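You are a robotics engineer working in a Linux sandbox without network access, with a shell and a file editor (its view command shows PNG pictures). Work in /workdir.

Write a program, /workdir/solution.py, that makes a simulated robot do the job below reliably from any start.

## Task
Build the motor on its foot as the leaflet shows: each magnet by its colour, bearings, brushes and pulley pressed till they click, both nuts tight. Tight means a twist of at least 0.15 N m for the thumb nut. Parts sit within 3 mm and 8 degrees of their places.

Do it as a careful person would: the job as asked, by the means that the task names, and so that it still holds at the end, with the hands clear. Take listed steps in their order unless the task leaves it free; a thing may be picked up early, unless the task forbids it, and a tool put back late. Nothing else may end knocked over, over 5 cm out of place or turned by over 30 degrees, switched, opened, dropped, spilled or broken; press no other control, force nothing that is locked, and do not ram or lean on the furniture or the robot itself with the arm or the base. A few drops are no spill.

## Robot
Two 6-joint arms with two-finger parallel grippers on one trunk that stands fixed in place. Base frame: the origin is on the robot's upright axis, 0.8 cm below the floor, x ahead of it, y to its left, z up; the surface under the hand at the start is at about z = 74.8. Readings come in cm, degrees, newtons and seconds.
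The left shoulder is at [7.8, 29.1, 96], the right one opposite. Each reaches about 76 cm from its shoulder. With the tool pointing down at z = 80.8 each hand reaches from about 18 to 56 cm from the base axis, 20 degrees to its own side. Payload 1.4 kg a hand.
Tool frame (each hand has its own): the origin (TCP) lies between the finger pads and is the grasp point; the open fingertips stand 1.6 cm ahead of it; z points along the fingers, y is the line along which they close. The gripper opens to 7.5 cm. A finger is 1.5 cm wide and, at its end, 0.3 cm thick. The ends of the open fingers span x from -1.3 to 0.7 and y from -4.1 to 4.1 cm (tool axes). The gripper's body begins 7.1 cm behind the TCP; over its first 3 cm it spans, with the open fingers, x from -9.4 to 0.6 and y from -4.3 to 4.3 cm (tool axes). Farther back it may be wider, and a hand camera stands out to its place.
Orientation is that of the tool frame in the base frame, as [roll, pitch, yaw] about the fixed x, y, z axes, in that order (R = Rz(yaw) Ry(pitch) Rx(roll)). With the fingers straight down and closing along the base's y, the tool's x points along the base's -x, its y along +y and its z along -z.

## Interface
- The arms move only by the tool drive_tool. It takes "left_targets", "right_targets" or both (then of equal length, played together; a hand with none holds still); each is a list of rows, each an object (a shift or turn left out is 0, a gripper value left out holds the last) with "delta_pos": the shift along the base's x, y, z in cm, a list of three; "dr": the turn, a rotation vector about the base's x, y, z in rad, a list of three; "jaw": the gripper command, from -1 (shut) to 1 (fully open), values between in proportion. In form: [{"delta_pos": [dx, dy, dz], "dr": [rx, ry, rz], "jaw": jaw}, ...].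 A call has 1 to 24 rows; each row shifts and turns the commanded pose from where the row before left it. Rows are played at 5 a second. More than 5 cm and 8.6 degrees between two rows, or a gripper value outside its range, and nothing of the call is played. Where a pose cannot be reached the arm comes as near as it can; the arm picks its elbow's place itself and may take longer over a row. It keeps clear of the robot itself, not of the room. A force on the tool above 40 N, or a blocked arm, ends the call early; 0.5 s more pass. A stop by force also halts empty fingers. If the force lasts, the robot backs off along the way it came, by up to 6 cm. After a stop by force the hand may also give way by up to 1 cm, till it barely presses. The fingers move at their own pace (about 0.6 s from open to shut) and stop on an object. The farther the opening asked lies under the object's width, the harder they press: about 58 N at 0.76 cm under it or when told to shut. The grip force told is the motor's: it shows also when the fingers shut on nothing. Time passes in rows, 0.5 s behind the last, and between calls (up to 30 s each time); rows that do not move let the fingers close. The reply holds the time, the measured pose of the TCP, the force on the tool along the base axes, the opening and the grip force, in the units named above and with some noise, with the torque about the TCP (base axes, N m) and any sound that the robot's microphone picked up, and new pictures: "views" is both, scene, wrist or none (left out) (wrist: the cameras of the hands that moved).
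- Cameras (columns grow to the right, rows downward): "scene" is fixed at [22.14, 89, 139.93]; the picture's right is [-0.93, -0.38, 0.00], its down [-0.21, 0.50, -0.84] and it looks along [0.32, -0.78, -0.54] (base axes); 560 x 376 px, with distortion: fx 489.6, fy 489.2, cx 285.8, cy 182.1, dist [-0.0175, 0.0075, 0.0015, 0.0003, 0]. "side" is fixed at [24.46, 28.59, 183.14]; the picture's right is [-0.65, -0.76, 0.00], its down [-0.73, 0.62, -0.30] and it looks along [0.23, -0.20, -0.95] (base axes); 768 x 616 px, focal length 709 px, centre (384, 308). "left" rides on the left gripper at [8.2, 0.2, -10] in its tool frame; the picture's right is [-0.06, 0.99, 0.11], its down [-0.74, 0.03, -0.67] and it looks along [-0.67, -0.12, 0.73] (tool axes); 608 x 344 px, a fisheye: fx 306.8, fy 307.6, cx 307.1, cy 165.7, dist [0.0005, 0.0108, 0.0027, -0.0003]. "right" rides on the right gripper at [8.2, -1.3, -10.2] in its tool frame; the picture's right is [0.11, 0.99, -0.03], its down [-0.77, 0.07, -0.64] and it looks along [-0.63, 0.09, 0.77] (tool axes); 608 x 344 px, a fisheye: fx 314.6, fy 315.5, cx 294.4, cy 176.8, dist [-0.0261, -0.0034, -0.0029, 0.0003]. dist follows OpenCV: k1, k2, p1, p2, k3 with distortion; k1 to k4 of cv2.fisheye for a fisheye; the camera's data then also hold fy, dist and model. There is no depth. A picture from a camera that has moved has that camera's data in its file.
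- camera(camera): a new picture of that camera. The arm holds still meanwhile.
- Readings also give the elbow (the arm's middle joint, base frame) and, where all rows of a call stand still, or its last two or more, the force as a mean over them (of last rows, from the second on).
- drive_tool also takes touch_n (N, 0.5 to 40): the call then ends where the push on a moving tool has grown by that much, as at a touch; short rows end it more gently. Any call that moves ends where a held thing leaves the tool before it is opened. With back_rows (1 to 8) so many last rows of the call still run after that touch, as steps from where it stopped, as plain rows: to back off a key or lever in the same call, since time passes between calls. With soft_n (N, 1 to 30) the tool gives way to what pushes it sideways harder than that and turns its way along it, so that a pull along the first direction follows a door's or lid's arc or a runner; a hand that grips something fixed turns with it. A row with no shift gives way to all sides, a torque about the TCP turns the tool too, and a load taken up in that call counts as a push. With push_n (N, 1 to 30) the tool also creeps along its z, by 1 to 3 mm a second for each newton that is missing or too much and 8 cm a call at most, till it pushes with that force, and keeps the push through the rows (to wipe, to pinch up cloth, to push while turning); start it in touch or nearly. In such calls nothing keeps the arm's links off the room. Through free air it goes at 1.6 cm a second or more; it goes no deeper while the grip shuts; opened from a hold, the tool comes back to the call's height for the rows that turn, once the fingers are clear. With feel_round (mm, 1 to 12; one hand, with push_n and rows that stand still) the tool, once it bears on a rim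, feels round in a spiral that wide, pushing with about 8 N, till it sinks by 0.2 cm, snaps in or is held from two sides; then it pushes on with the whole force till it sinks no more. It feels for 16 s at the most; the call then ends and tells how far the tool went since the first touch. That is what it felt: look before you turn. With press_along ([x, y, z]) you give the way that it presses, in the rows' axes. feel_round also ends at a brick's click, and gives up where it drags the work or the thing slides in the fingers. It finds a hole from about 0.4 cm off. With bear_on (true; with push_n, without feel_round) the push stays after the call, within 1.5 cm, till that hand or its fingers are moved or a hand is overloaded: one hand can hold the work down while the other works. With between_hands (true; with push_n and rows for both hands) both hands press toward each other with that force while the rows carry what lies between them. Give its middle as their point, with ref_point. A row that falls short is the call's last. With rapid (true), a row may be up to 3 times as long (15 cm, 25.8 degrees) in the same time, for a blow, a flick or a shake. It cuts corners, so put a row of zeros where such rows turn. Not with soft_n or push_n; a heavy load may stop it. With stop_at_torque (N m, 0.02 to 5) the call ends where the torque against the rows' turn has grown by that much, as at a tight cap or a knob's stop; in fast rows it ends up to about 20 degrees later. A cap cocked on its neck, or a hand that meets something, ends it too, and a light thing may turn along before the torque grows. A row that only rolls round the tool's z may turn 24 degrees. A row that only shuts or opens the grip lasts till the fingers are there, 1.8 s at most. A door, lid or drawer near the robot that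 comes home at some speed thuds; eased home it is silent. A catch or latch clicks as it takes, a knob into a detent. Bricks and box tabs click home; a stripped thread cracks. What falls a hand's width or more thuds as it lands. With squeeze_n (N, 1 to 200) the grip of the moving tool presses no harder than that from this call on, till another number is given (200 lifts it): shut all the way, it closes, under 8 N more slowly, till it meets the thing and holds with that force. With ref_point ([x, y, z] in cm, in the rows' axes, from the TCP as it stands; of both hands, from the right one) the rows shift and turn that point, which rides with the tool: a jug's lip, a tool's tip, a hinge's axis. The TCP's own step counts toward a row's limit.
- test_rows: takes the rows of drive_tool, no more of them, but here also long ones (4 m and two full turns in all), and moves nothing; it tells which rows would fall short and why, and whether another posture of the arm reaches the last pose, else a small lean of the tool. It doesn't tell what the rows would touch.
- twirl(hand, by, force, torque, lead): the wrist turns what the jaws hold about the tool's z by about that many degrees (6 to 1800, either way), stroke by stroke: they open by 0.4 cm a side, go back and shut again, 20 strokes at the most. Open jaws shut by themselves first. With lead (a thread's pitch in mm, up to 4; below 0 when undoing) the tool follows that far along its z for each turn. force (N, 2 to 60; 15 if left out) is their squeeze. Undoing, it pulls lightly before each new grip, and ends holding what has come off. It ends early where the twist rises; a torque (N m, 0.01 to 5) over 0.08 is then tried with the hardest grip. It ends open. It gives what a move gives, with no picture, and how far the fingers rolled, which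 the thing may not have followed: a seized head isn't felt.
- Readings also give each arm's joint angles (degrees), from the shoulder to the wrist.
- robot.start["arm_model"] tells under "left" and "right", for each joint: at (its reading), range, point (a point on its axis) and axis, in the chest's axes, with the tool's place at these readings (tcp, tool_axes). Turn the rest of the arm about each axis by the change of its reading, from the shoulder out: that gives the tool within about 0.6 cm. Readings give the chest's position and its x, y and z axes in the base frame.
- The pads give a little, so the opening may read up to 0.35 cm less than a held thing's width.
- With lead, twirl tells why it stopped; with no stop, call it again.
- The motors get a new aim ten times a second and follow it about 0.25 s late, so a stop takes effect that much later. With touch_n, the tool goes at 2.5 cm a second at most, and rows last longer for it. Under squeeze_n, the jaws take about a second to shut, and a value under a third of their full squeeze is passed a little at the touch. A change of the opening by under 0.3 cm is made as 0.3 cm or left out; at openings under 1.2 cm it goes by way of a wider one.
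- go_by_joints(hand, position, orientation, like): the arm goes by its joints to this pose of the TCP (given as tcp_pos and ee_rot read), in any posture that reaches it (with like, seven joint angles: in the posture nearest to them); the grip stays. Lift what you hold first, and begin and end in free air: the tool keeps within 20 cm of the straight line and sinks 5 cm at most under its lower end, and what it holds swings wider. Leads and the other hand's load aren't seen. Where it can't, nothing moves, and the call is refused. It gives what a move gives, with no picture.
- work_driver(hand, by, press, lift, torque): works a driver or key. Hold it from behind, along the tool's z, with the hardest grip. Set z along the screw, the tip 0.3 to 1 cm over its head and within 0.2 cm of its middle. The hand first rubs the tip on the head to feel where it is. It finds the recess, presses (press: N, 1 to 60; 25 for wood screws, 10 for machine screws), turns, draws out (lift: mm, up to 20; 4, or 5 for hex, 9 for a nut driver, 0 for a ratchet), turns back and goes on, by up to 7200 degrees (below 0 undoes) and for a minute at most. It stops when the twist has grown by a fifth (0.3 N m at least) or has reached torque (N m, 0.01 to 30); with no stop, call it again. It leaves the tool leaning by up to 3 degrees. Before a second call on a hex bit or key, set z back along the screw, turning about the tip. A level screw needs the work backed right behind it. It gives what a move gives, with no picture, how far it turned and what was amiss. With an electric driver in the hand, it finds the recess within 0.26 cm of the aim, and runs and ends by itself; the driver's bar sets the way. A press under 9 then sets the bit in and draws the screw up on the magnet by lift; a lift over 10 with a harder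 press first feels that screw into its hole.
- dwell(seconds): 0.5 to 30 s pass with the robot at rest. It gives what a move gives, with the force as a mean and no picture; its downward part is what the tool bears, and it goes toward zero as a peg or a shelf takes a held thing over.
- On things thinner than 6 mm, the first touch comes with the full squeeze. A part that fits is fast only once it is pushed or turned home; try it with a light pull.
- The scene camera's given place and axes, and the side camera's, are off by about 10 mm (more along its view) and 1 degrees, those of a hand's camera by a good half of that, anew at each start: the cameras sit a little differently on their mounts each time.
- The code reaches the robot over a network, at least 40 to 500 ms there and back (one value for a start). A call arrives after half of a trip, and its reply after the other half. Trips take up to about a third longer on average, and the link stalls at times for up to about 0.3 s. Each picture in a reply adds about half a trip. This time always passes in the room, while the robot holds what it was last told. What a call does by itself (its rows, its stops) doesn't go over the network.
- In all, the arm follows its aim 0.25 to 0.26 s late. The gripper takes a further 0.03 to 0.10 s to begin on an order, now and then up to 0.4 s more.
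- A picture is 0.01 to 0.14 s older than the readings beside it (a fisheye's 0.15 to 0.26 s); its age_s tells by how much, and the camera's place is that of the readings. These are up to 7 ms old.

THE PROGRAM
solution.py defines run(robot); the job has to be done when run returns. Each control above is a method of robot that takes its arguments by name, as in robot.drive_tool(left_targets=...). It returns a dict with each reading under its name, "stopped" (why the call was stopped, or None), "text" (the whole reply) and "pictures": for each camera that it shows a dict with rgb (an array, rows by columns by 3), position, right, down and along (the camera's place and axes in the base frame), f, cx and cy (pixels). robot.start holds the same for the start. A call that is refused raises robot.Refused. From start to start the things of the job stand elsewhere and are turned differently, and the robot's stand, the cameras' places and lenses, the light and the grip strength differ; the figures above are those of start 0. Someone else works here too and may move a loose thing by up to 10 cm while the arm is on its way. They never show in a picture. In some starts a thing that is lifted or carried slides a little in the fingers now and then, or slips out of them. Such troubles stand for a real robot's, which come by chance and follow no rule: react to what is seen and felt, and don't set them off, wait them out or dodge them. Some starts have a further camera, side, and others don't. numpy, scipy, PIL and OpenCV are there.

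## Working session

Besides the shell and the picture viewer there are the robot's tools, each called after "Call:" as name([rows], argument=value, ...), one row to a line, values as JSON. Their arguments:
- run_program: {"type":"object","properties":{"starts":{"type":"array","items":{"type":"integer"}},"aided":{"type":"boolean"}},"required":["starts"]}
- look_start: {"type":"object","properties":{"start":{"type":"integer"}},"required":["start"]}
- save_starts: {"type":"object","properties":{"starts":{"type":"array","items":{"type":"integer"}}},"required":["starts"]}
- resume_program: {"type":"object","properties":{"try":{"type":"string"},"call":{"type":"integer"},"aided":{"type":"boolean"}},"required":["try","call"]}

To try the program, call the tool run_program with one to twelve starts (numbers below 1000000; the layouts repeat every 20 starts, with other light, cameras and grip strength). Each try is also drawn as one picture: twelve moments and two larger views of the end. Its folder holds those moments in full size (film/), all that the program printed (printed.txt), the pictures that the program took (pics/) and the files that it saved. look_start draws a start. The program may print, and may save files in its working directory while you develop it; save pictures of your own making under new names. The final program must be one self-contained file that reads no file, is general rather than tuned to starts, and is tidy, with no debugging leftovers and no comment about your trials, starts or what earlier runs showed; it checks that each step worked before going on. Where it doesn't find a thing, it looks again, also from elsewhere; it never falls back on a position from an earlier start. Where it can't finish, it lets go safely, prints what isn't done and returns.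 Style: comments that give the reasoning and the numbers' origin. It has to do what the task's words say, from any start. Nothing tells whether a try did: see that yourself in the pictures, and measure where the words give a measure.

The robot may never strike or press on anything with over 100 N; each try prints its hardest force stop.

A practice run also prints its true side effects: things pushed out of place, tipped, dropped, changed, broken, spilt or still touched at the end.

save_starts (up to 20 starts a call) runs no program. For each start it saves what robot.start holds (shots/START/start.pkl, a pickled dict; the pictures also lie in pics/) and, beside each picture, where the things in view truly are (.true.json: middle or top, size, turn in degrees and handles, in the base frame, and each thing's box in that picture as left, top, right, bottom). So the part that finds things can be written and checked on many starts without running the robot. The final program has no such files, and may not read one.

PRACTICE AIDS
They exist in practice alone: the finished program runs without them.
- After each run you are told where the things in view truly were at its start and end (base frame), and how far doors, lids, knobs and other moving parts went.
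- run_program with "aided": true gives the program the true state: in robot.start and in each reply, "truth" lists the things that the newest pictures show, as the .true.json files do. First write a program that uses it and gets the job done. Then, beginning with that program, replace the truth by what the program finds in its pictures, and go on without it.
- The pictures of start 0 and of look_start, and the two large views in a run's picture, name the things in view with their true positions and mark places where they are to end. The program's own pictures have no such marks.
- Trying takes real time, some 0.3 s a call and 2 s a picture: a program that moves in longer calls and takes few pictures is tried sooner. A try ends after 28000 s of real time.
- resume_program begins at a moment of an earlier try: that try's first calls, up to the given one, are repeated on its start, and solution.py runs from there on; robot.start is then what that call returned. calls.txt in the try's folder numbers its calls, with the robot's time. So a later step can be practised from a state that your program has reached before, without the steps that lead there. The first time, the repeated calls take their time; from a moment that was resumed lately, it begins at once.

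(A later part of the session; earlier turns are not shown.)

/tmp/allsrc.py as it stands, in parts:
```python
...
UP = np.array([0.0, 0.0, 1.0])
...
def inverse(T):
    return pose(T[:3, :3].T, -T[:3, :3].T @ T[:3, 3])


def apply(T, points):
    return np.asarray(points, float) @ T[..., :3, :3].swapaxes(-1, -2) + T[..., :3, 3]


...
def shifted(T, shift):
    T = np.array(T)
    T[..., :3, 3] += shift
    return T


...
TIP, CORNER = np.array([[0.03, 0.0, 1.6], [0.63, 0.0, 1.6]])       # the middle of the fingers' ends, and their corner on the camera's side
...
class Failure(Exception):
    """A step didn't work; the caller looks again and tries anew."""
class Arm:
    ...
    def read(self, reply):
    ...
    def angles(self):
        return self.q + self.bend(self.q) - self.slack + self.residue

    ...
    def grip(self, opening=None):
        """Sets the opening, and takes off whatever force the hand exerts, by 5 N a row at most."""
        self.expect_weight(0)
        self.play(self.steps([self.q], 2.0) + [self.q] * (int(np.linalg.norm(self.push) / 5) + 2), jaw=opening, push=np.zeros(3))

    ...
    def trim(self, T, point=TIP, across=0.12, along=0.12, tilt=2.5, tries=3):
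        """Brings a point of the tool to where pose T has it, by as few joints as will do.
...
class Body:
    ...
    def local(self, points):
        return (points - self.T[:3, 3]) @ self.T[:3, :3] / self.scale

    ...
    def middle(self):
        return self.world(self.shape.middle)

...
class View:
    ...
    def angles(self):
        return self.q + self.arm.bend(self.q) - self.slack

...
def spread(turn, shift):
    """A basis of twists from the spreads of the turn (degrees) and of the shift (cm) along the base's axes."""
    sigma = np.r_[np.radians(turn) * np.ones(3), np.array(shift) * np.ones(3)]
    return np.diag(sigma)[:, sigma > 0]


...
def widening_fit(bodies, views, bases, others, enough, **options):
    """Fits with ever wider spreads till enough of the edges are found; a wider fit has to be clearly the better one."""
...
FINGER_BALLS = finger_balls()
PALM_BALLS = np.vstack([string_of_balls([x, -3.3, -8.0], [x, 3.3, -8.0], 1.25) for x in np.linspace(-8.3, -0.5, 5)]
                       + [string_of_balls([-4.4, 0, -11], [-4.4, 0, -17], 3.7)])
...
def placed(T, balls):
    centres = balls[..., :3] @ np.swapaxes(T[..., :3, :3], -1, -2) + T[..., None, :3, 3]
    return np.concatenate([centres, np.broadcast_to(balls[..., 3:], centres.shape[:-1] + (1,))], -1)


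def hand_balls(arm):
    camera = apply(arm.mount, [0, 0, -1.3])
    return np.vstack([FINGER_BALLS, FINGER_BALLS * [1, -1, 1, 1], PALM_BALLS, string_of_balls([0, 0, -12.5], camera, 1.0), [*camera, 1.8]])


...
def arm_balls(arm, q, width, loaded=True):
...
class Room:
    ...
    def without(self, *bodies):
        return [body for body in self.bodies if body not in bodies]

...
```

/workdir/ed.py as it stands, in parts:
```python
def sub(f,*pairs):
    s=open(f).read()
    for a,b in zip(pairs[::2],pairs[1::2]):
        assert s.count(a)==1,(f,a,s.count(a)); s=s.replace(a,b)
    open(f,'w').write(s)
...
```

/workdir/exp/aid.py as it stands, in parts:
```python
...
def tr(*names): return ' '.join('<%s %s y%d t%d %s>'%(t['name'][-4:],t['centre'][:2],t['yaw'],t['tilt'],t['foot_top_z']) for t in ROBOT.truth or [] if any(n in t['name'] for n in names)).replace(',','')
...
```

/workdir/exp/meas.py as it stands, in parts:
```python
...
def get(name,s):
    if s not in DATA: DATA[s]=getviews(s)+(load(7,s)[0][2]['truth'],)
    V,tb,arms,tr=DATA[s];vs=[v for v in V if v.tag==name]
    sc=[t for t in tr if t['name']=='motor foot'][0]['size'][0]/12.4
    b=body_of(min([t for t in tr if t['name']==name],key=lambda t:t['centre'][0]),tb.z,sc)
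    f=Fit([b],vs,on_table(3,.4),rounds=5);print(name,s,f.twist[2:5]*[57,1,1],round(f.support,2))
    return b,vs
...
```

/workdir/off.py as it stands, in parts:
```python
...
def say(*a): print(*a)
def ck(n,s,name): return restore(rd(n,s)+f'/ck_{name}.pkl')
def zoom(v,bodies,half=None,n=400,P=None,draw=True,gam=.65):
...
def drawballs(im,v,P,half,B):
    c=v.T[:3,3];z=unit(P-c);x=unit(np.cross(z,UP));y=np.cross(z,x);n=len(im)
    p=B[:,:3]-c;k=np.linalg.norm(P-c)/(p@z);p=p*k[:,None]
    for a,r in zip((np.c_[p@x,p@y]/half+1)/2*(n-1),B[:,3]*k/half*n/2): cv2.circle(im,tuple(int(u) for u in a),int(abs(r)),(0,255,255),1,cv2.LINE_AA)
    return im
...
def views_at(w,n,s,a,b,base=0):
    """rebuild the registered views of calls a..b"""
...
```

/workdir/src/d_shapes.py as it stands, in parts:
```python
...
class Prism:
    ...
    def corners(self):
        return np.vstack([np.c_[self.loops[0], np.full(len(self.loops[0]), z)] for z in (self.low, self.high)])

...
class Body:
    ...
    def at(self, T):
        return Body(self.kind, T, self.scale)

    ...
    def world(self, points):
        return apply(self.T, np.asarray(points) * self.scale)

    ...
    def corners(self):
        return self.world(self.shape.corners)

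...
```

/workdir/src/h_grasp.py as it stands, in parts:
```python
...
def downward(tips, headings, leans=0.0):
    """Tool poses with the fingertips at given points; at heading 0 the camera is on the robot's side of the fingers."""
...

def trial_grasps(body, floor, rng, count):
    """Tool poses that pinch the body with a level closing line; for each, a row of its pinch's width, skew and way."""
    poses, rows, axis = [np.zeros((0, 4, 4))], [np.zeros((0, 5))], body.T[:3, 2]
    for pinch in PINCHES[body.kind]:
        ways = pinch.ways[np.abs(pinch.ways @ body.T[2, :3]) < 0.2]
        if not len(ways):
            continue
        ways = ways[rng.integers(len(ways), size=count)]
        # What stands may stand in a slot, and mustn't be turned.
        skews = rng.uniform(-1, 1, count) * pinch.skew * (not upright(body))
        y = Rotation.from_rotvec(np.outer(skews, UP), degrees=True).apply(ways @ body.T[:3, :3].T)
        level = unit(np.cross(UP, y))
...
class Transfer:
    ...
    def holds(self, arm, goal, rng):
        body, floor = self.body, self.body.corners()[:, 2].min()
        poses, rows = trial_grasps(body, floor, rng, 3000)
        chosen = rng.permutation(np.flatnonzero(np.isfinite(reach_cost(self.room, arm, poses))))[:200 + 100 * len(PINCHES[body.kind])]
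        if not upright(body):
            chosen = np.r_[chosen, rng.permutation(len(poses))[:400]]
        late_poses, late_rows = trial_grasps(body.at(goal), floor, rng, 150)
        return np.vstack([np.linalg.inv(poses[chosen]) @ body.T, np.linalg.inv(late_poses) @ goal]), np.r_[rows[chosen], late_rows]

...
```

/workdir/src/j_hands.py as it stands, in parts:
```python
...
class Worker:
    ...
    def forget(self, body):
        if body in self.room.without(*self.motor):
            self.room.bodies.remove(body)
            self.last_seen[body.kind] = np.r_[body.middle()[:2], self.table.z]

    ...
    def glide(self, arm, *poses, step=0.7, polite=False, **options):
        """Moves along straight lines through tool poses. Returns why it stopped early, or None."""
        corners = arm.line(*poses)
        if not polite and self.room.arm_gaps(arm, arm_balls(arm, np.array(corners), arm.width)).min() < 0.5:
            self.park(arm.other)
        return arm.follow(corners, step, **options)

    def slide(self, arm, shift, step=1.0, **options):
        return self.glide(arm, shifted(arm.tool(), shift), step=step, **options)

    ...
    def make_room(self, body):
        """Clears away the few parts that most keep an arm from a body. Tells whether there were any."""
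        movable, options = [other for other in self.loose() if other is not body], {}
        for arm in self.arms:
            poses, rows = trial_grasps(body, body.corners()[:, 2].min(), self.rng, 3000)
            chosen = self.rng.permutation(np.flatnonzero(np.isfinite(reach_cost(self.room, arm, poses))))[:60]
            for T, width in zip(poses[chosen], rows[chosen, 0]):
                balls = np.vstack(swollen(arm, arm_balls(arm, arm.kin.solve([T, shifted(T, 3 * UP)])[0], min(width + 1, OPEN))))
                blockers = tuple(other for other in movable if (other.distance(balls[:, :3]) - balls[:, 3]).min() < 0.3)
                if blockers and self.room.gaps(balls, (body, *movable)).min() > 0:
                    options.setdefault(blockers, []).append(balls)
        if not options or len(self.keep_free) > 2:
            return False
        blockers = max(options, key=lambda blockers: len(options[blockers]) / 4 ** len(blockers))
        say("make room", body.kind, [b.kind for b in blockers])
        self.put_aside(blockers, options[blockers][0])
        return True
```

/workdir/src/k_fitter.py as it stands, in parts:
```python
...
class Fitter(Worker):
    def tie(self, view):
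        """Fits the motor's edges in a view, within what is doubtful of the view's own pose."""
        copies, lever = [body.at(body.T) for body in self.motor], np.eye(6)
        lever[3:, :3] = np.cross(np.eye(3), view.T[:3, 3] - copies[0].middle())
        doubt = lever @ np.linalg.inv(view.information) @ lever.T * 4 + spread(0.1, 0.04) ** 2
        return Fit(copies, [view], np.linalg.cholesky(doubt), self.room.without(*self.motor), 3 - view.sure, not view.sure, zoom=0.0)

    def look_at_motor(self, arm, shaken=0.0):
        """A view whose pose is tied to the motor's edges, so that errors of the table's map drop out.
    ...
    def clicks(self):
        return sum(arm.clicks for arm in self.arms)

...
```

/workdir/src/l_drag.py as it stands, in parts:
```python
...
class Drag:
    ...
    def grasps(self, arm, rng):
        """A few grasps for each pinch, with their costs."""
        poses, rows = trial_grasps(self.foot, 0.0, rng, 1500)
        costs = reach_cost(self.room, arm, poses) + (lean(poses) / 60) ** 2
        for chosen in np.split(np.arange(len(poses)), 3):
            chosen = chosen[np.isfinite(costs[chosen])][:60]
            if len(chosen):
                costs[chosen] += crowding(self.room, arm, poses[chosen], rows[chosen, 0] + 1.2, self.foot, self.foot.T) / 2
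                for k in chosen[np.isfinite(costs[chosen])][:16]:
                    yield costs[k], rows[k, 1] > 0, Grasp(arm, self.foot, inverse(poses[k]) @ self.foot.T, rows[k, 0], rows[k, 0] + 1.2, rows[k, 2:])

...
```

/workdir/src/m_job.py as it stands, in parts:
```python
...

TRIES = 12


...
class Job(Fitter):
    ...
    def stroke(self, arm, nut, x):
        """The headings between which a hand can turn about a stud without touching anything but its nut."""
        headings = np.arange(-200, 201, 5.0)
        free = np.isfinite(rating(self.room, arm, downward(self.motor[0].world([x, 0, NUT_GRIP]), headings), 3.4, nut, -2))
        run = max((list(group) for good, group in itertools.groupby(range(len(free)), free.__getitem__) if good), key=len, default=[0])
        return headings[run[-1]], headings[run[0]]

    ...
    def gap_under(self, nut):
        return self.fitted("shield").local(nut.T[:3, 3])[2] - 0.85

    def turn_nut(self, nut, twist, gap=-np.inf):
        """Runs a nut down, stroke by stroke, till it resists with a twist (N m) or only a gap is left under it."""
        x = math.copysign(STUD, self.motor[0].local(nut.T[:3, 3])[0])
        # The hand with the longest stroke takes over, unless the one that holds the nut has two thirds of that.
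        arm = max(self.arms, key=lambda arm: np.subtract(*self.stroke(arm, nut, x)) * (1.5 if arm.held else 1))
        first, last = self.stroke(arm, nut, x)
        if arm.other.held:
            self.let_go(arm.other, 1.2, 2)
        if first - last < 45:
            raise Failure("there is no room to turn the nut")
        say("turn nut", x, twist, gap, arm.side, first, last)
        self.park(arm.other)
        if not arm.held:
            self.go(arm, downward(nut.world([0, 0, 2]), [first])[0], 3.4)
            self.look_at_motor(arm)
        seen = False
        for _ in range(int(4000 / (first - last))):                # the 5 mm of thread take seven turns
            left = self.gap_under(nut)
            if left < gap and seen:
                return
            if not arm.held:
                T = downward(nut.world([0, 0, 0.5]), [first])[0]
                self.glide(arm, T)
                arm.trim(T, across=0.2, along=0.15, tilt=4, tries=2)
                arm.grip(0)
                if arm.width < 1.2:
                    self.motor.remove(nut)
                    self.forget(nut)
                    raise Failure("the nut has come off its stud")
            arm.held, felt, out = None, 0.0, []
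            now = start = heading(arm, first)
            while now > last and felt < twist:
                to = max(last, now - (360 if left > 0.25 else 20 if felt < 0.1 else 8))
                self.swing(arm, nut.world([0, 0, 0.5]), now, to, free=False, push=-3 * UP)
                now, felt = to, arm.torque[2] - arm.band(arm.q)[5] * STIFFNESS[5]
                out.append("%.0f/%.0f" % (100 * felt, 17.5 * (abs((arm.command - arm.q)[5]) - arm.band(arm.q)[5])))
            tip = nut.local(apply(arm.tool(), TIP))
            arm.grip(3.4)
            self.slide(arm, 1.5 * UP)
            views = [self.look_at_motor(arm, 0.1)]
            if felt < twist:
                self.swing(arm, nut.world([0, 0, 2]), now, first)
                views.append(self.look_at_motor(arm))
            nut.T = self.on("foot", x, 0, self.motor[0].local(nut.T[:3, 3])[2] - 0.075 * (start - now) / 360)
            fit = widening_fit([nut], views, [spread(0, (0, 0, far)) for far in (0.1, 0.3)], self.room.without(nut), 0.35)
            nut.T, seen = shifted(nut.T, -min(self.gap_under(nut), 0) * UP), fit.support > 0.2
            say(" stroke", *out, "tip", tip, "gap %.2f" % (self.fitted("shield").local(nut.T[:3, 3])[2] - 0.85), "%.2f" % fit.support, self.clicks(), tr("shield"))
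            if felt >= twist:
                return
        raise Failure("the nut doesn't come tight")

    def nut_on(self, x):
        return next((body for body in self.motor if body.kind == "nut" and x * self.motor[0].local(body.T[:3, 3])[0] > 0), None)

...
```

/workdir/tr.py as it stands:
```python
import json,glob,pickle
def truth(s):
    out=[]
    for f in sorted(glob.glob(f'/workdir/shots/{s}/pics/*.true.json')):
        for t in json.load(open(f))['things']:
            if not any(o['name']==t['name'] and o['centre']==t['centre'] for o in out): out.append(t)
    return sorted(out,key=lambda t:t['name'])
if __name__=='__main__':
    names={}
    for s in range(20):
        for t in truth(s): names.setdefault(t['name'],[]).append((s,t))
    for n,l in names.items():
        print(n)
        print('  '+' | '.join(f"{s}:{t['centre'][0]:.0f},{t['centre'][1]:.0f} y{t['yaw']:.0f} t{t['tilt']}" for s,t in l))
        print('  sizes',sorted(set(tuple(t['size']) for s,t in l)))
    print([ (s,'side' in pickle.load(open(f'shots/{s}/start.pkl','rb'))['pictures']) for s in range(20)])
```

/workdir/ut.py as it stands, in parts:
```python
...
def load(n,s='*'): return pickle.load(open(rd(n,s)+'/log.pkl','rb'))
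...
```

```bash
cd /workdir && cat > t_.py <<'EOF'
from off import *
L=load(37,75)
for j in list(range(1690,1696))+list(range(1779,1814)):
    nm,k,o=L[j]
    if 'right_tcp_pos' not in o: print(j,nm,k);continue
    print(j,[x for x in k],len(list(k.values())[0]),o['right_tcp_pos'],o['right_ee_rot'],o['right_grip_width'],o['right_grip_force'],o['right_contact_force'],[r.get('jaw') for r in list(k.values())[0]][0])
EOF
python3 t_.py | cut -c1-170 | head -50
```

```text
1690 camera {'camera': 'right'}
1691 ['right_targets'] 9 [31.01, 6.97, 85.57] [-178.0, -0.7, -9.8] 3.42 0.0 [-0.1, 0.5, 3.0] None
1692 ['right_targets'] 1 [30.86, 6.88, 85.22] [-178.1, -0.8, -9.7] 3.42 0.0 [1.9, 4.5, 0.5] None
1693 ['right_targets'] 1 [30.94, 6.89, 85.26] [-178.1, -1.1, -9.9] 3.42 0.1 [0.0, -0.9, -0.7] None
1694 ['right_targets'] 1 [30.99, 7.0, 85.29] [-177.8, -1.1, -9.9] 3.42 0.1 [1.3, 1.3, -2.0] None
1695 ['right_targets'] 1 [30.99, 7.0, 85.29] [-177.8, -1.1, -9.9] 3.42 0.2 [-0.5, 0.0, -2.4] None
1779 camera {'camera': 'left'}
1780 ['left_targets'] 7 [31.24, -39.09, 97.45] [-179.0, 1.7, 160.5] 3.38 0.1 [6.2, -1.7, 2.6] None
1781 ['left_targets'] 18 [31.24, -39.09, 97.45] [-179.0, 1.7, 160.5] 3.38 0.3 [6.1, -1.2, 3.1] None
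1782 ['right_targets'] 24 [39.96, -16.69, 94.2] [-176.5, 1.5, -89.6] 3.38 0.0 [-7.3, -4.2, -2.5] -0.09333333333333338
1783 ['right_targets'] 21 [30.58, 7.49, 88.32] [-178.0, -1.1, -8.2] 3.38 0.0 [-3.2, -6.3, -0.5] -0.09333333333333338
1784 ['right_targets'] 7 [31.02, 6.79, 86.68] [-179.0, -1.6, -9.4] 3.38 0.0 [-0.7, -0.4, 1.4] None
1785 camera {'camera': 'right'}
1786 ['right_targets'] 7 [30.86, 6.74, 86.3] [-179.0, -1.2, -9.4] 3.38 0.0 [-0.6, 2.9, 8.8] None
1787 ['right_targets'] 1 [30.84, 6.73, 86.33] [-177.9, -1.6, -9.4] 3.38 0.1 [1.7, 4.5, 6.9] None
1788 ['right_targets'] 1 [30.85, 6.74, 86.33] [-177.9, -1.6, -9.4] 3.38 0.0 [2.2, 5.2, 8.3] None
1789 ['right_targets'] 1 [30.85, 6.75, 86.34] [-177.8, -1.6, -9.4] 3.38 0.1 [-0.1, 1.7, 6.5] None
1790 ['right_targets'] 1 [30.86, 6.75, 86.34] [-177.8, -1.6, -9.4] 3.38 0.1 [1.6, 3.6, 6.5] None
1791 ['right_targets'] 1 [30.85, 6.76, 86.34] [-177.8, -1.6, -9.4] 3.38 0.0 [0.6, 3.0, 6.9] None
1792 ['right_targets'] 1 [30.85, 6.76, 86.34] [-177.8, -1.6, -9.4] 3.38 0.0 [0.8, 3.1, 7.1] None
1793 ['right_targets'] 1 [30.86, 6.76, 86.34] [-177.8, -1.6, -9.4] 3.38 0.1 [2.8, 3.6, 6.8] None
1794 ['right_targets'] 1 [30.85, 6.77, 86.34] [-177.8, -1.6, -9.4] 3.38 0.1 [1.6, 3.0, 7.4] None
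1795 ['right_targets'] 1 [30.79, 6.84, 86.32] [-177.8, -1.6, -9.3] 3.38 0.1 [1.3, 0.8, 7.0] None
1796 ['right_targets'] 1 [30.83, 6.81, 86.32] [-177.8, -1.6, -9.4] 3.35 0.1 [1.1, 3.2, 7.2] None
1797 ['right_targets'] 1 [30.81, 6.83, 86.32] [-177.7, -1.6, -9.4] 3.35 0.0 [1.4, 2.8, 6.3] None
1798 ['right_targets'] 1 [30.81, 6.84, 86.32] [-177.8, -1.6, -9.4] 3.35 0.1 [-0.3, 0.7, 6.1] None
1799 ['right_targets'] 1 [30.78, 6.81, 86.27] [-177.9, -1.6, -9.3] 3.35 0.0 [-1.4, -0.9, 7.0] None
1800 ['right_targets'] 1 [30.77, 6.8, 86.27] [-177.9, -1.6, -9.3] 3.38 0.1 [-1.0, -1.0, 8.1] None
1801 ['right_targets'] 1 [30.75, 6.81, 86.27] [-177.9, -1.6, -9.3] 3.38 0.0 [-1.3, -0.3, 8.5] None
1802 ['right_targets'] 1 [30.75, 6.81, 86.27] [-177.9, -1.6, -9.3] 3.38 0.1 [-0.4, -1.2, 8.0] None
1803 ['right_targets'] 1 [30.78, 6.79, 86.25] [-177.9, -1.6, -9.3] 3.38 0.0 [-1.2, -3.6, 8.0] None
1804 ['right_targets'] 1 [30.78, 6.79, 86.25] [-177.9, -1.6, -9.3] 3.38 0.1 [-2.6, -5.2, 7.8] None
1805 ['right_targets'] 1 [30.78, 6.8, 86.24] [-177.9, -1.6, -9.3] 3.38 0.0 [-1.7, -4.6, 8.1] None
1806 ['right_targets'] 1 [30.74, 6.82, 86.24] [-177.9, -1.6, -9.3] 3.38 0.0 [-2.9, -5.4, 8.4] None
1807 ['right_targets'] 1 [30.72, 6.84, 86.23] [-177.9, -1.6, -9.2] 3.38 0.1 [-2.9, -5.2, 7.6] None
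1808 ['right_targets'] 1 [30.72, 6.86, 86.23] [-177.9, -1.6, -9.2] 3.38 0.1 [-3.0, -4.4, 8.9] None
1809 ['right_targets'] 1 [30.77, 6.83, 86.23] [-177.8, -1.5, -9.3] 3.35 0.1 [-0.9, -2.0, 10.2] None
1810 ['right_targets'] 1 [30.81, 6.8, 86.23] [-177.8, -1.5, -9.3] 3.35 0.1 [-4.0, -6.4, 9.2] None
1811 ['right_targets'] 4 [30.87, 6.74, 86.41] [-177.8, -1.5, -9.5] 0.0 45.4 [3.3, 5.7, 3.5] -1.0
1812 ['left_targets'] 3 [30.87, 6.74, 86.41] [-177.8, -1.5, -9.5] 0.0 45.7 [3.1, 6.3, 3.5] None
1813 ['right_targets'] 3 [30.87, 6.75, 86.42] [-177.8, -1.5, -9.5] 0.0 45.6 [3.1, 6.0, 3.7] None
```

```bash
cd /workdir && cat > t_.py <<'EOF'
from off import *
w=ck(37,75,'13')
ims=[]
for a in (1690,1785):
    V=views_at(w,37,75,a,a)
    v=V[0];f=w.tie(v);print(v.sure,v.patches,f.support,f.count,f.twist*[57,57,57,1,1,1]);v.T=inverse(f.change)@v.T
    tool=v.T@inverse(v.arm.mount);n=w.nut_on(-1);print(n.local(apply(tool,TIP)))
    im=zoom(v,w.motor,half=6,n=600,P=n.middle())
    B=placed(tool,np.vstack([FINGER_BALLS[:12]+[0,1.69,0,0],(FINGER_BALLS[:12]+[0,1.69,0,0])*[1,-1,1,1]]))
    ims.append(drawballs(im,v,n.middle(),6,B))
cv2.imwrite('pics/t.png',np.hstack(ims))
EOF
python3 t_.py | cut -c1-170 | head -50
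```

```text
True 90 0.4203658151527674 629 [ 0.1  -0.12 -0.07  0.03  0.01  0.02]
[-0.26 -0.19  1.83]
True 89 0.3810175889304907 652 [ 0.23  0.03 -0.1   0.05 -0.04 -0.  ]
[ 0.08 -0.4   1.56]
```

View /workdir/pics/t.png

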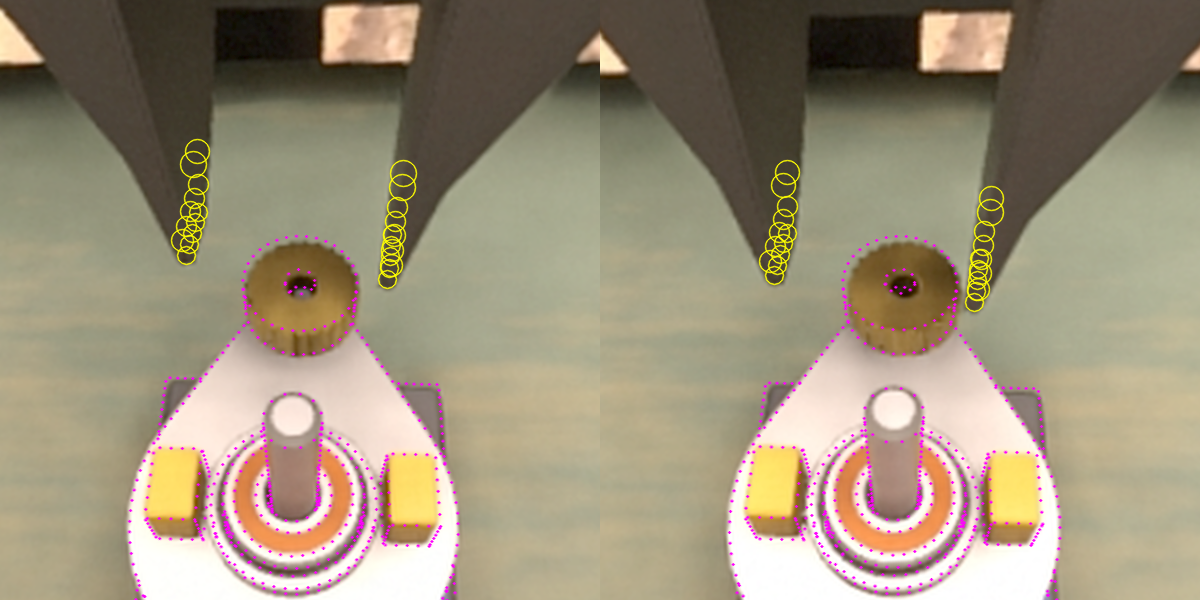

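```bash
cd /workdir && cat > t_.py <<'EOF'
from off import *
import re
for d in sorted(glob.glob('runs/03[2-7]_start*')):
    n,s=int(d[5:8]),int(d.split('start')[1])
    if 'other arm' not in open(d+'/say.txt').read(): continue
    L=load(n,s);w=ck(n,s,'00');last=-9
    for j,(nm,k,o) in enumerate(L):
        if 'other arm' in o['text'] and j>last+3:
            last=j
            for a in w.arms: a.read(o);a.residue*=0;a.held=None
            # as the robot sees it: readings only
            out=[]
            for f in (lambda a:a.angles(),lambda a:a.q):
                B=[arm_balls(a,f(a),a.width) for a in w.arms]
                D=cdist(B[0][:,:3],B[1][:,:3])-B[0][:,3:]-B[1][:,3];i,m=np.unravel_index(D.argmin(),D.shape)
                out.append('%.1f %d/%d'%(D.min(),i-len(B[0]),m-len(B[1])))
            print(n,s,j,[x for x in k][0][:5],len(list(k.values())[0]),re.findall(r'row \d+|short by [\d.]+',o['text'])[1:3],out)
a=w.arms[0];print(len(FINGER_BALLS)*2,len(PALM_BALLS),len(hand_balls(a)),len(arm_balls(a,a.q,1.)))
EOF
python3 t_.py | cut -c1-170 | head -50
```

```text
32 29 648 left_ 13 ['row 1', 'short by 0.6'] ['5.4 -4/-6', '4.7 -4/-6']
36 60 838 right 17 ['row 11', 'short by 1.4'] ['4.7 -4/-6', '4.6 -4/-6']
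36 65 479 right 24 ['row 21', 'short by 0.3'] ['4.7 -4/-6', '4.7 -4/-6']
36 65 793 right 24 ['row 22', 'short by 1.5'] ['5.8 -5/-6', '5.8 -5/-6']
36 65 1360 right 24 ['row 20', 'short by 0.3'] ['2.6 -115/-103', '2.1 -109/-6']
36 69 239 right 24 ['row 4', 'short by 0.6'] ['4.0 -103/-9', '3.8 -103/-9']
37 46 2336 left_ 14 ['row 10', 'short by 2.8'] ['8.5 -54/-5', '8.1 -54/-5']
37 46 2341 left_ 10 ['row 4', 'short by 1.1'] ['6.5 -61/-9', '8.1 -61/-9']
37 75 980 right 18 ['row 3', 'short by 0.8'] ['4.8 -1/-5', '4.6 -1/-5']
37 76 1533 left_ 21 ['row 19', 'short by 1.6'] ['6.0 -4/-6', '5.4 -4/-6']
108 28 145 153
```

```bash
cd /workdir && cat > t_.py <<'EOF'
from ed import *
sub('src/h_grasp.py','def trial_grasps(body, floor, rng, count):','def trial_grasps(body, rng, count):',
'''    poses, rows, axis = [np.zeros((0, 4, 4))], [np.zeros((0, 5))], body.T[:3, 2]
''','''    poses, rows, axis, floor = [np.zeros((0, 4, 4))], [np.zeros((0, 5))], body.T[:3, 2], body.corners()[:, 2].min()
''',
'''        body, floor = self.body, self.body.corners()[:, 2].min()
        poses, rows = trial_grasps(body, floor, rng, 3000)
''','''        body = self.body
        poses, rows = trial_grasps(body, rng, 3000)
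''','trial_grasps(body.at(goal), floor, rng, 150)','trial_grasps(body.at(goal), rng, 150)')
sub('src/j_hands.py','trial_grasps(body, body.corners()[:, 2].min(), self.rng, 3000)','trial_grasps(body, self.rng, 3000)')
sub('src/l_drag.py','trial_grasps(self.foot, 0.0, rng, 1500)','trial_grasps(self.foot, rng, 1500)')
sub('src/m_job.py','''            if not arm.held:
                T = downward(nut.world([0, 0, 0.5]), [first])[0]
                self.glide(arm, T)
                arm.trim(T, across=0.2, along=0.15, tilt=4, tries=2)
                arm.grip(0)
                if arm.width < 1.2:
                    self.motor.remove(nut)
                    self.forget(nut)
                    raise Failure("the nut has come off its stud")
''','''            if not arm.held:
                self.take_nut(arm, nut, downward(nut.world([0, 0, 0.5]), [first])[0])
''','''    def turn_nut(self, nut, twist''','''    def measure_nut(self, nut, views):
        """Fits the nut's height on its stud, and tells whether it shows there."""
        fit = widening_fit([nut], views, [spread(0, (0, 0, far)) for far in (0.1, 0.3)], self.room.without(nut), 0.35)
        nut.T = shifted(nut.T, -min(self.gap_under(nut), 0) * UP)
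        return fit.support > 0.2

    def take_nut(self, arm, nut, T):
        """Comes down to pose T and shuts the fingers. They pass the nut with 6 mm to spare, so they are centred above it."""
        if abs(apply(T - arm.tool(), TIP) @ T[:3, 1]) > 0.25:
            arm.trim(shifted(T, 1.5 * UP), across=0.2, along=0.5, tilt=4, tries=2)
        self.glide(arm, T)
        arm.trim(T, across=0.2, along=0.15, tilt=4, tries=2)
        arm.grip(0)
        if arm.width < 1.2:
            self.slide(arm, 1.5 * UP, jaw=NUT_OPENING)
            if not self.measure_nut(nut, [self.look_at_motor(arm, 0.1)]):
                self.motor.remove(nut)
                self.forget(nut)
            raise Failure("the fingers missed the nut")

    def turn_nut(self, nut, twist''',
'''            fit = widening_fit([nut], views, [spread(0, (0, 0, far)) for far in (0.1, 0.3)], self.room.without(nut), 0.35)
            nut.T, seen = shifted(nut.T, -min(self.gap_under(nut), 0) * UP), fit.support > 0.2
''','''            seen = self.measure_nut(nut, views)
''','"%.2f" % fit.support, self.clicks(), tr("shield"))','seen, self.clicks(), tr("shield"))',
'headings), 3.4, nut, -2))','headings), NUT_OPENING, nut, -2))','[first])[0], 3.4)','[first])[0], NUT_OPENING)','arm.grip(3.4)','arm.grip(NUT_OPENING)',
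'TRIES = 12\n','TRIES = 12                             # for each step; every one but the first begins with a fresh look\nNUT_OPENING = 3.4\n')
EOF
python3 t_.py; cat src/d_shapes.py
```

```text
# ---------------------------------------------------------------- shapes of the parts

def circle(radius, x=0.0, y=0.0, start=0.0, end=360.0):
    whole = end - start >= 360
    a = np.radians(np.linspace(start, end, int((end - start) / (7.5 if radius > 0.7 else 15)) + (not whole), endpoint=not whole))
    return np.c_[x + radius * np.cos(a), y + radius * np.sin(a)]


def oblong(length, width, x=0.0, y=0.0, turn=0.0):
    corners = np.array([[-1, -1], [1, -1], [1, 1], [-1, 1]]) * [length / 2, width / 2] + [x, y]
    return corners @ about(UP, turn)[:2, :2].T


def sector(inner, outer, middle, half):
    span = {"start": middle - half, "end": middle + half}
    return np.vstack([circle(outer, **span), circle(inner, **span)[::-1]])


def hull(*outlines):
    points = np.vstack(outlines)
    return points[ConvexHull(points).vertices]


class Prism:
    """An outline with holes, drawn out along z from low to high."""
    CELL, RIM = 0.04, 2.0

    def __init__(self, colour, low, high, outline, *holes):
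        self.colour, self.low, self.high = colour, low, high
        self.loops = [outline] + [hole[::-1] for hole in holes]
        self.box = np.array([[*outline.min(0), low], [*outline.max(0), high]])
        self.field = None

    def corners(self):
        return np.vstack([np.c_[self.loops[0], np.full(len(self.loops[0]), z)] for z in (self.low, self.high)])

    def flat_distance(self, xy):
        origin = self.box[0, :2] - self.RIM
        if self.field is None:
            size = ((self.box[1, :2] + self.RIM - origin) / self.CELL).astype(int) + 2
            cells = (np.stack(np.meshgrid(*map(np.arange, size)), -1) * self.CELL + origin).astype(np.float32)
            nearest, inside = np.full(cells.shape[:2], np.inf), np.zeros(cells.shape[:2], bool)
            for loop in self.loops:
                for a, b in zip(loop, np.roll(loop, -1, 0)):
                    x, y, d = cells[..., 0] - a[0], cells[..., 1] - a[1], b - a
                    t = np.clip((x * d[0] + y * d[1]) / (d @ d), 0, 1)
                    nearest = np.minimum(nearest, (x - t * d[0]) ** 2 + (y - t * d[1]) ** 2)
                    inside ^= ((cells[..., 1] < a[1]) != (cells[..., 1] < b[1])) & ((x * d[1] < y * d[0]) == (d[1] > 0))
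            self.field = (np.sqrt(nearest) * np.where(inside, -1, 1)).astype(np.float32)
        within = np.clip(xy, origin, self.box[1, :2] + self.RIM)
        d, beyond = sample(self.field, (within - origin) / self.CELL), np.linalg.norm(xy - within, axis=-1)
        return np.where(beyond > 0, np.hypot(d, beyond), d)

    def distance(self, points):
        flat = self.flat_distance(points[..., :2])
        tall = np.maximum(self.low - points[..., 2], points[..., 2] - self.high)
        return np.where((flat > 0) & (tall > 0), np.hypot(flat, tall), np.maximum(flat, tall))

    def entry(self, origins, rays, shrink=0.0):
        """How far each ray runs before it is inside; infinite if it misses."""
        with np.errstate(divide="ignore", invalid="ignore"):
            a, b = (self.box[0] + shrink - origins) / rays, (self.box[1] - shrink - origins) / rays
        first, last = np.maximum(np.minimum(a, b).max(-1), 0), np.maximum(a, b).min(-1)
        out, through = np.full(len(rays), np.inf), np.flatnonzero(first < last)
        if len(through) and self.high - self.low > 2 * shrink:
            first, last = first[through, None], last[through, None]
            t = first + (last - first) * np.linspace(0, 1, int(min((last - first).max() / 0.08, 60)) + 2)
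            xy = np.broadcast_to(origins, rays.shape)[through, None, :2] + t[..., None] * rays[through, None, :2]
            out[through] = np.where(self.flat_distance(xy) < -shrink, t, np.inf).min(1)
        return out

    def edges(self, eye, spacing):
        """Points, directions and outward normals along the rims, the corners and the outline as seen from eye."""
        out = []
        for loop in self.loops:
            sides = np.roll(loop, -1, 0) - loop
            lengths, ahead = np.linalg.norm(sides, axis=1), unit(sides)
            normals, ends = ahead[:, ::-1] * [1, -1], np.cumsum(lengths)
            count = max(int(ends[-1] / spacing), 8)
            along = (np.arange(count) + 0.5) * ends[-1] / count
            k = np.searchsorted(ends, along)
            xy, zero = loop[k] + ahead[k] * (along - ends[k] + lengths[k])[:, None], np.zeros(count)
            for z, face in ((self.low, -1), (self.high, 1)):
                out.append(np.c_[xy, zero + z, ahead[k], zero, normals[k], zero + face])
            facing = ((eye[:2] - loop) * normals).sum(1) > 0
            corner = (facing != np.roll(facing, 1)) | (facing & ((normals * np.roll(normals, 1, 0)).sum(1) < 0.7))
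            count = int((self.high - self.low) / spacing)
            for k in np.flatnonzero(corner) if count else ():
                row = np.tile([*loop[k], 0, 0, 0, 1, *unit(normals[k] + normals[k - 1]), 0], (count, 1))
                row[:, 2] = self.low + (np.arange(count) + 0.5) * (self.high - self.low) / count
                out.append(row)
        return np.vstack(out)


class Shape:
    def __init__(self, *prisms):
        self.prisms = prisms
        self.box = np.array([np.min([p.box[0] for p in prisms], 0), np.max([p.box[1] for p in prisms], 0)])
        self.middle, self.radius = self.box.mean(0), np.linalg.norm(self.box[1] - self.box[0]) / 2
        corners = np.vstack([p.corners() for p in prisms])
        self.corners = corners[ConvexHull(corners).vertices]

    def distance(self, points):
        return np.min([p.distance(points) for p in self.prisms], 0)


# Lengths are in cm, measured on the parts at their nominal size; the whole kit is larger or smaller by one common scale.
# From the middle: the studs on the foot, the brushes' windows in the shield, the round pocket and the two slots in the block.
STUD, WINDOW, POCKET, SLOTS = 3.9, 1.95, -4.2, (0.8, 5.0)
# The shaft's length; over the table, the studs' ends and the fingertips as they hold a nut there.
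SHAFT_TOP, STUD_TOP, NUT_GRIP = 10.88, 9.55, 9.15
SHAPES = {
    "foot": Shape(
        Prism("dark", 0, 0.3, oblong(9.0, 5.0)), Prism("dark", 0.3, 1.18, oblong(12.34, 8.34)),
        Prism("red", 1.18, 1.2, oblong(4.08, 0.82, 0, -3.54)), Prism("blue", 1.18, 1.2, oblong(4.08, 0.82, 0, 3.54)),
        Prism("light", 1.18, 1.53, circle(2.9)), Prism("light", 1.53, 2.17, circle(1.77), circle(1.29)),
        Prism("light", 1.53, 2.17, sector(1.7, 2.59, 0, 26)), Prism("light", 1.53, 2.17, sector(1.7, 2.59, 180, 26)),
        Prism("steel", 1.18, 9.55, circle(0.23, STUD)), Prism("steel", 1.18, 9.55, circle(0.23, -STUD))),
    "bearing": Shape(Prism("steel", 0, 0.8, circle(1.19), circle(0.44)), Prism("orange", -0.01, 0.81, circle(1.0), circle(0.64))),
    "red magnet": Shape(Prism("red", 0, 4.4, sector(1.97, 2.55, 90, 58))),
    "blue magnet": Shape(Prism("blue", 0, 4.4, sector(1.97, 2.55, 90, 58))),
    "armature": Shape(
        Prism("steel", 0, 10.88, circle(0.39)), Prism("copper", 1.1, 4.7, circle(1.4)), Prism("steel", 1.5, 4.1, circle(1.66)),
        Prism("copper", 4.7, 5.08, circle(2.33))),
    "spacer": Shape(Prism("brass", 0, 0.8, circle(0.79), circle(0.43))),
    "can": Shape(Prism("steel", 0, 6.2, circle(2.89), circle(2.65))),
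    "shield": Shape(
        Prism("light", 0, 0.85, hull(circle(2.9), circle(0.9, STUD), circle(0.9, -STUD)), circle(0.48), circle(0.29, STUD),
              circle(0.29, -STUD), oblong(0.84, 0.65, 0, WINDOW), oblong(0.84, 0.65, 0, -WINDOW)),
        Prism("light", 0.85, 1.28, circle(1.43), circle(1.23))),
    "brush": Shape(Prism("dark", 0, 1.72, oblong(0.8, 0.56)), Prism("yellow", 1.72, 2.95, oblong(1.18, 0.8))),
    "nut": Shape(Prism("brass", 0, 0.4, circle(0.6), circle(0.28)), Prism("brass", 0.4, 1.3, circle(1.08), circle(0.28))),
    "fan": Shape(
        Prism("cream", 0, 2.0, circle(0.92), circle(0.42)), Prism("cream", 0.8, 1.0, circle(2.5), circle(0.6)),
        *[Prism("cream", 1.0, 1.8, oblong(1.7, 0.19, 1.64, 0, 45 * k)) for k in range(8)]),
    "pulley": Shape(
        Prism("dark", 0, 0.2, circle(1.2), circle(0.6)), Prism("dark", 0, 1.4, circle(0.85), circle(0.43)),
        Prism("dark", 1.2, 1.4, circle(1.2), circle(0.6))),
    "block": Shape(
        Prism("wood", 0, 0.6, oblong(14.0, 5.0)),
        Prism("wood", 0, 2.4, oblong(15.0, 6.0), circle(1.75, POCKET), *(oblong(0.9, 0.7, x) for x in SLOTS))),
}


class Body:
    """A thing in the room: a shape, its size against the nominal one, and its pose."""

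    def __init__(self, kind, T, scale):
        self.kind, self.shape, self.T, self.scale = kind, SHAPES[kind], T, scale
        self.tried = False             # a magnet that has been tried on the foot is known end from end

    def at(self, T):
        return Body(self.kind, T, self.scale)

    def local(self, points):
        return (points - self.T[:3, 3]) @ self.T[:3, :3] / self.scale

    def world(self, points):
        return apply(self.T, np.asarray(points) * self.scale)

    def middle(self):
        return self.world(self.shape.middle)

    def corners(self):
        return self.world(self.shape.corners)

    def covers(self, points):
        """Which points lie within the body's length and width."""
        return (np.abs(self.local(points)[..., :2]) < self.shape.box[1, :2]).all(-1)

    def distance(self, points, exact_within=3.0):
        p = self.local(points)
        d = np.linalg.norm(np.maximum(np.maximum(self.shape.box[0] - p, p - self.shape.box[1]), 0), axis=-1)
        near = d < exact_within
        if near.any():
            d[near] = self.shape.distance(p[near])
        return d * self.scale

    def entries(self, origins, rays, shrink=0.0):
        origins, rays = self.local(origins), rays @ self.T[:3, :3]
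        out = np.full((len(self.shape.prisms), len(rays)), np.inf)
        near = np.linalg.norm(np.cross(self.shape.middle - origins, rays), axis=-1) < self.shape.radius
        if near.any():
            origins = np.broadcast_to(origins, rays.shape)[near]
            out[:, near] = [p.entry(origins, rays[near], shrink) for p in self.shape.prisms]
        return out * self.scale

    def edges(self, eye):
        """The edges that the body itself doesn't hide from eye, about four pixels apart."""
        local = self.local(eye)
        spacing = max(np.linalg.norm(local - self.shape.middle) / 75, 0.15)
        rows = np.vstack([p.edges(local, spacing) for p in self.shape.prisms])
        # A rim that goes on flush into a neighbouring prism is no edge.
        real = self.shape.distance(rows[:, :3] + rows[:, 6:] * [0.06, 0.06, -0.005]) > 0
        points = self.world(rows[real, :3])
        seen = np.isinf(self.entries(points, unit(eye - points), 0.025).min(0))
        return points[seen], rows[real][seen, 3:6] @ self.T[:3, :3].T


# ---------------------------------------------------------------- shape of the hand

class Convex:
    """A convex piece of the hand in tool axes; it rides along y with `slide` times the opening."""

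    def __init__(self, corners, slide=0.0):
        self.corners, self.slide = np.array(corners, float), np.array([0, slide, 0])
        self.planes = np.unique(ConvexHull(self.corners).equations.round(5), axis=0)

    def blocks(self, a, b, width, swell):
        """Which of the straight lines from the points a to b pass through the piece."""
        da, db = ((p - self.slide * width) @ self.planes[:, :3].T + self.planes[:, 3] - swell for p in (a, b))
        t = da / (da - db + 1e-12)
        first, last = np.where(da > 0, t, 0).max(-1), np.where(db > 0, t, 1).min(-1)
        return (first < last) & ~((da > 0) & (db > 0)).any(-1)


def brick(xs, ys, zs, slide=0.0):
    return Convex(list(itertools.product(xs, ys, zs)), slide)


FINGER_END = [[0.7, 0, 1.6], [-0.3, 0, 1.6], [0.7, 0.2, 1.6], [-0.3, 0.2, 1.6], [0.7, 0, -1.6], [0.7, 0.75, -1.6], [-3.8, 0, -1.6], [-3.8, 0.75, -1.6]]
FINGER_ROOT = FINGER_END[4:] + [[0.7, 2.35, -5.5], [0.7, 2.35, -7], [0.7, 0.3, -7], [-9.4, 0.3, -7], [-9.4, 2.35, -7], [-9.4, 2.35, -5.5], [-9.4, 0.2, -3.6], [-9.4, 1.6, -3.6]]
FINGERS = [Convex(np.array(piece) * [1, side, 1], side / 2) for piece in (FINGER_END, FINGER_ROOT) for side in (1, -1)]
HAND = FINGERS + [
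    brick((-4.4, 0.7), (-2.4, 3.6), (-8.0, -6.6), -0.5), brick((-9.4, -4.4), (-3.6, 2.4), (-8.0, -6.6), 0.5),
    brick((-9.6, 0.7), (-4.3, 4.3), (-10.1, -7.4)), brick((-9.6, -1.4), (-3, 3), (-20, -10))]
# Corners of the two fingers' outlines as their own camera sees them: from the pad's back edge over the tip to the root.
FINGER_OUTLINES = {side: np.array([[-3.8, 0.12, -2.22], [-0.57, -0.01, 1.57], [0.62, 0.02, 1.61], [0.65, 0.27, 1.63],
                                   [0.64, 0.77, -1.08], *root])
                   for side, root in ((1, [[0.69, 2.51, -5.32], [0.61, 2.4, -6.5]]), (-1, [[0.66, 2.41, -5.1], [1.12, 2.05, -6.5]]))}
SHUT = -0.22                           # the pads give when they meet, though the opening reads 0


def hand_mask(arm, width):
    """1 where a picture shows the room: not the own fingers, and not the black beyond the fisheye's circle."""
    free = np.zeros(arm.lens.shape, np.uint8)
    free[2:-2, 2:-2] = 1
    for piece in HAND[:-1]:
        corners = apply(inverse(arm.mount), piece.corners + piece.slide * width)
        lines = corners[:, None] + (corners[None] - corners[:, None]) * np.array([0, 0.25, 0.5])[:, None, None, None]
        cv2.fillConvexPoly(free, cv2.convexHull(arm.lens.project(lines.reshape(-1, 3)).round().astype(np.int32)), 0)
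    return cv2.erode(free * arm.lens.lit, disc(3)).astype(np.float32)
```

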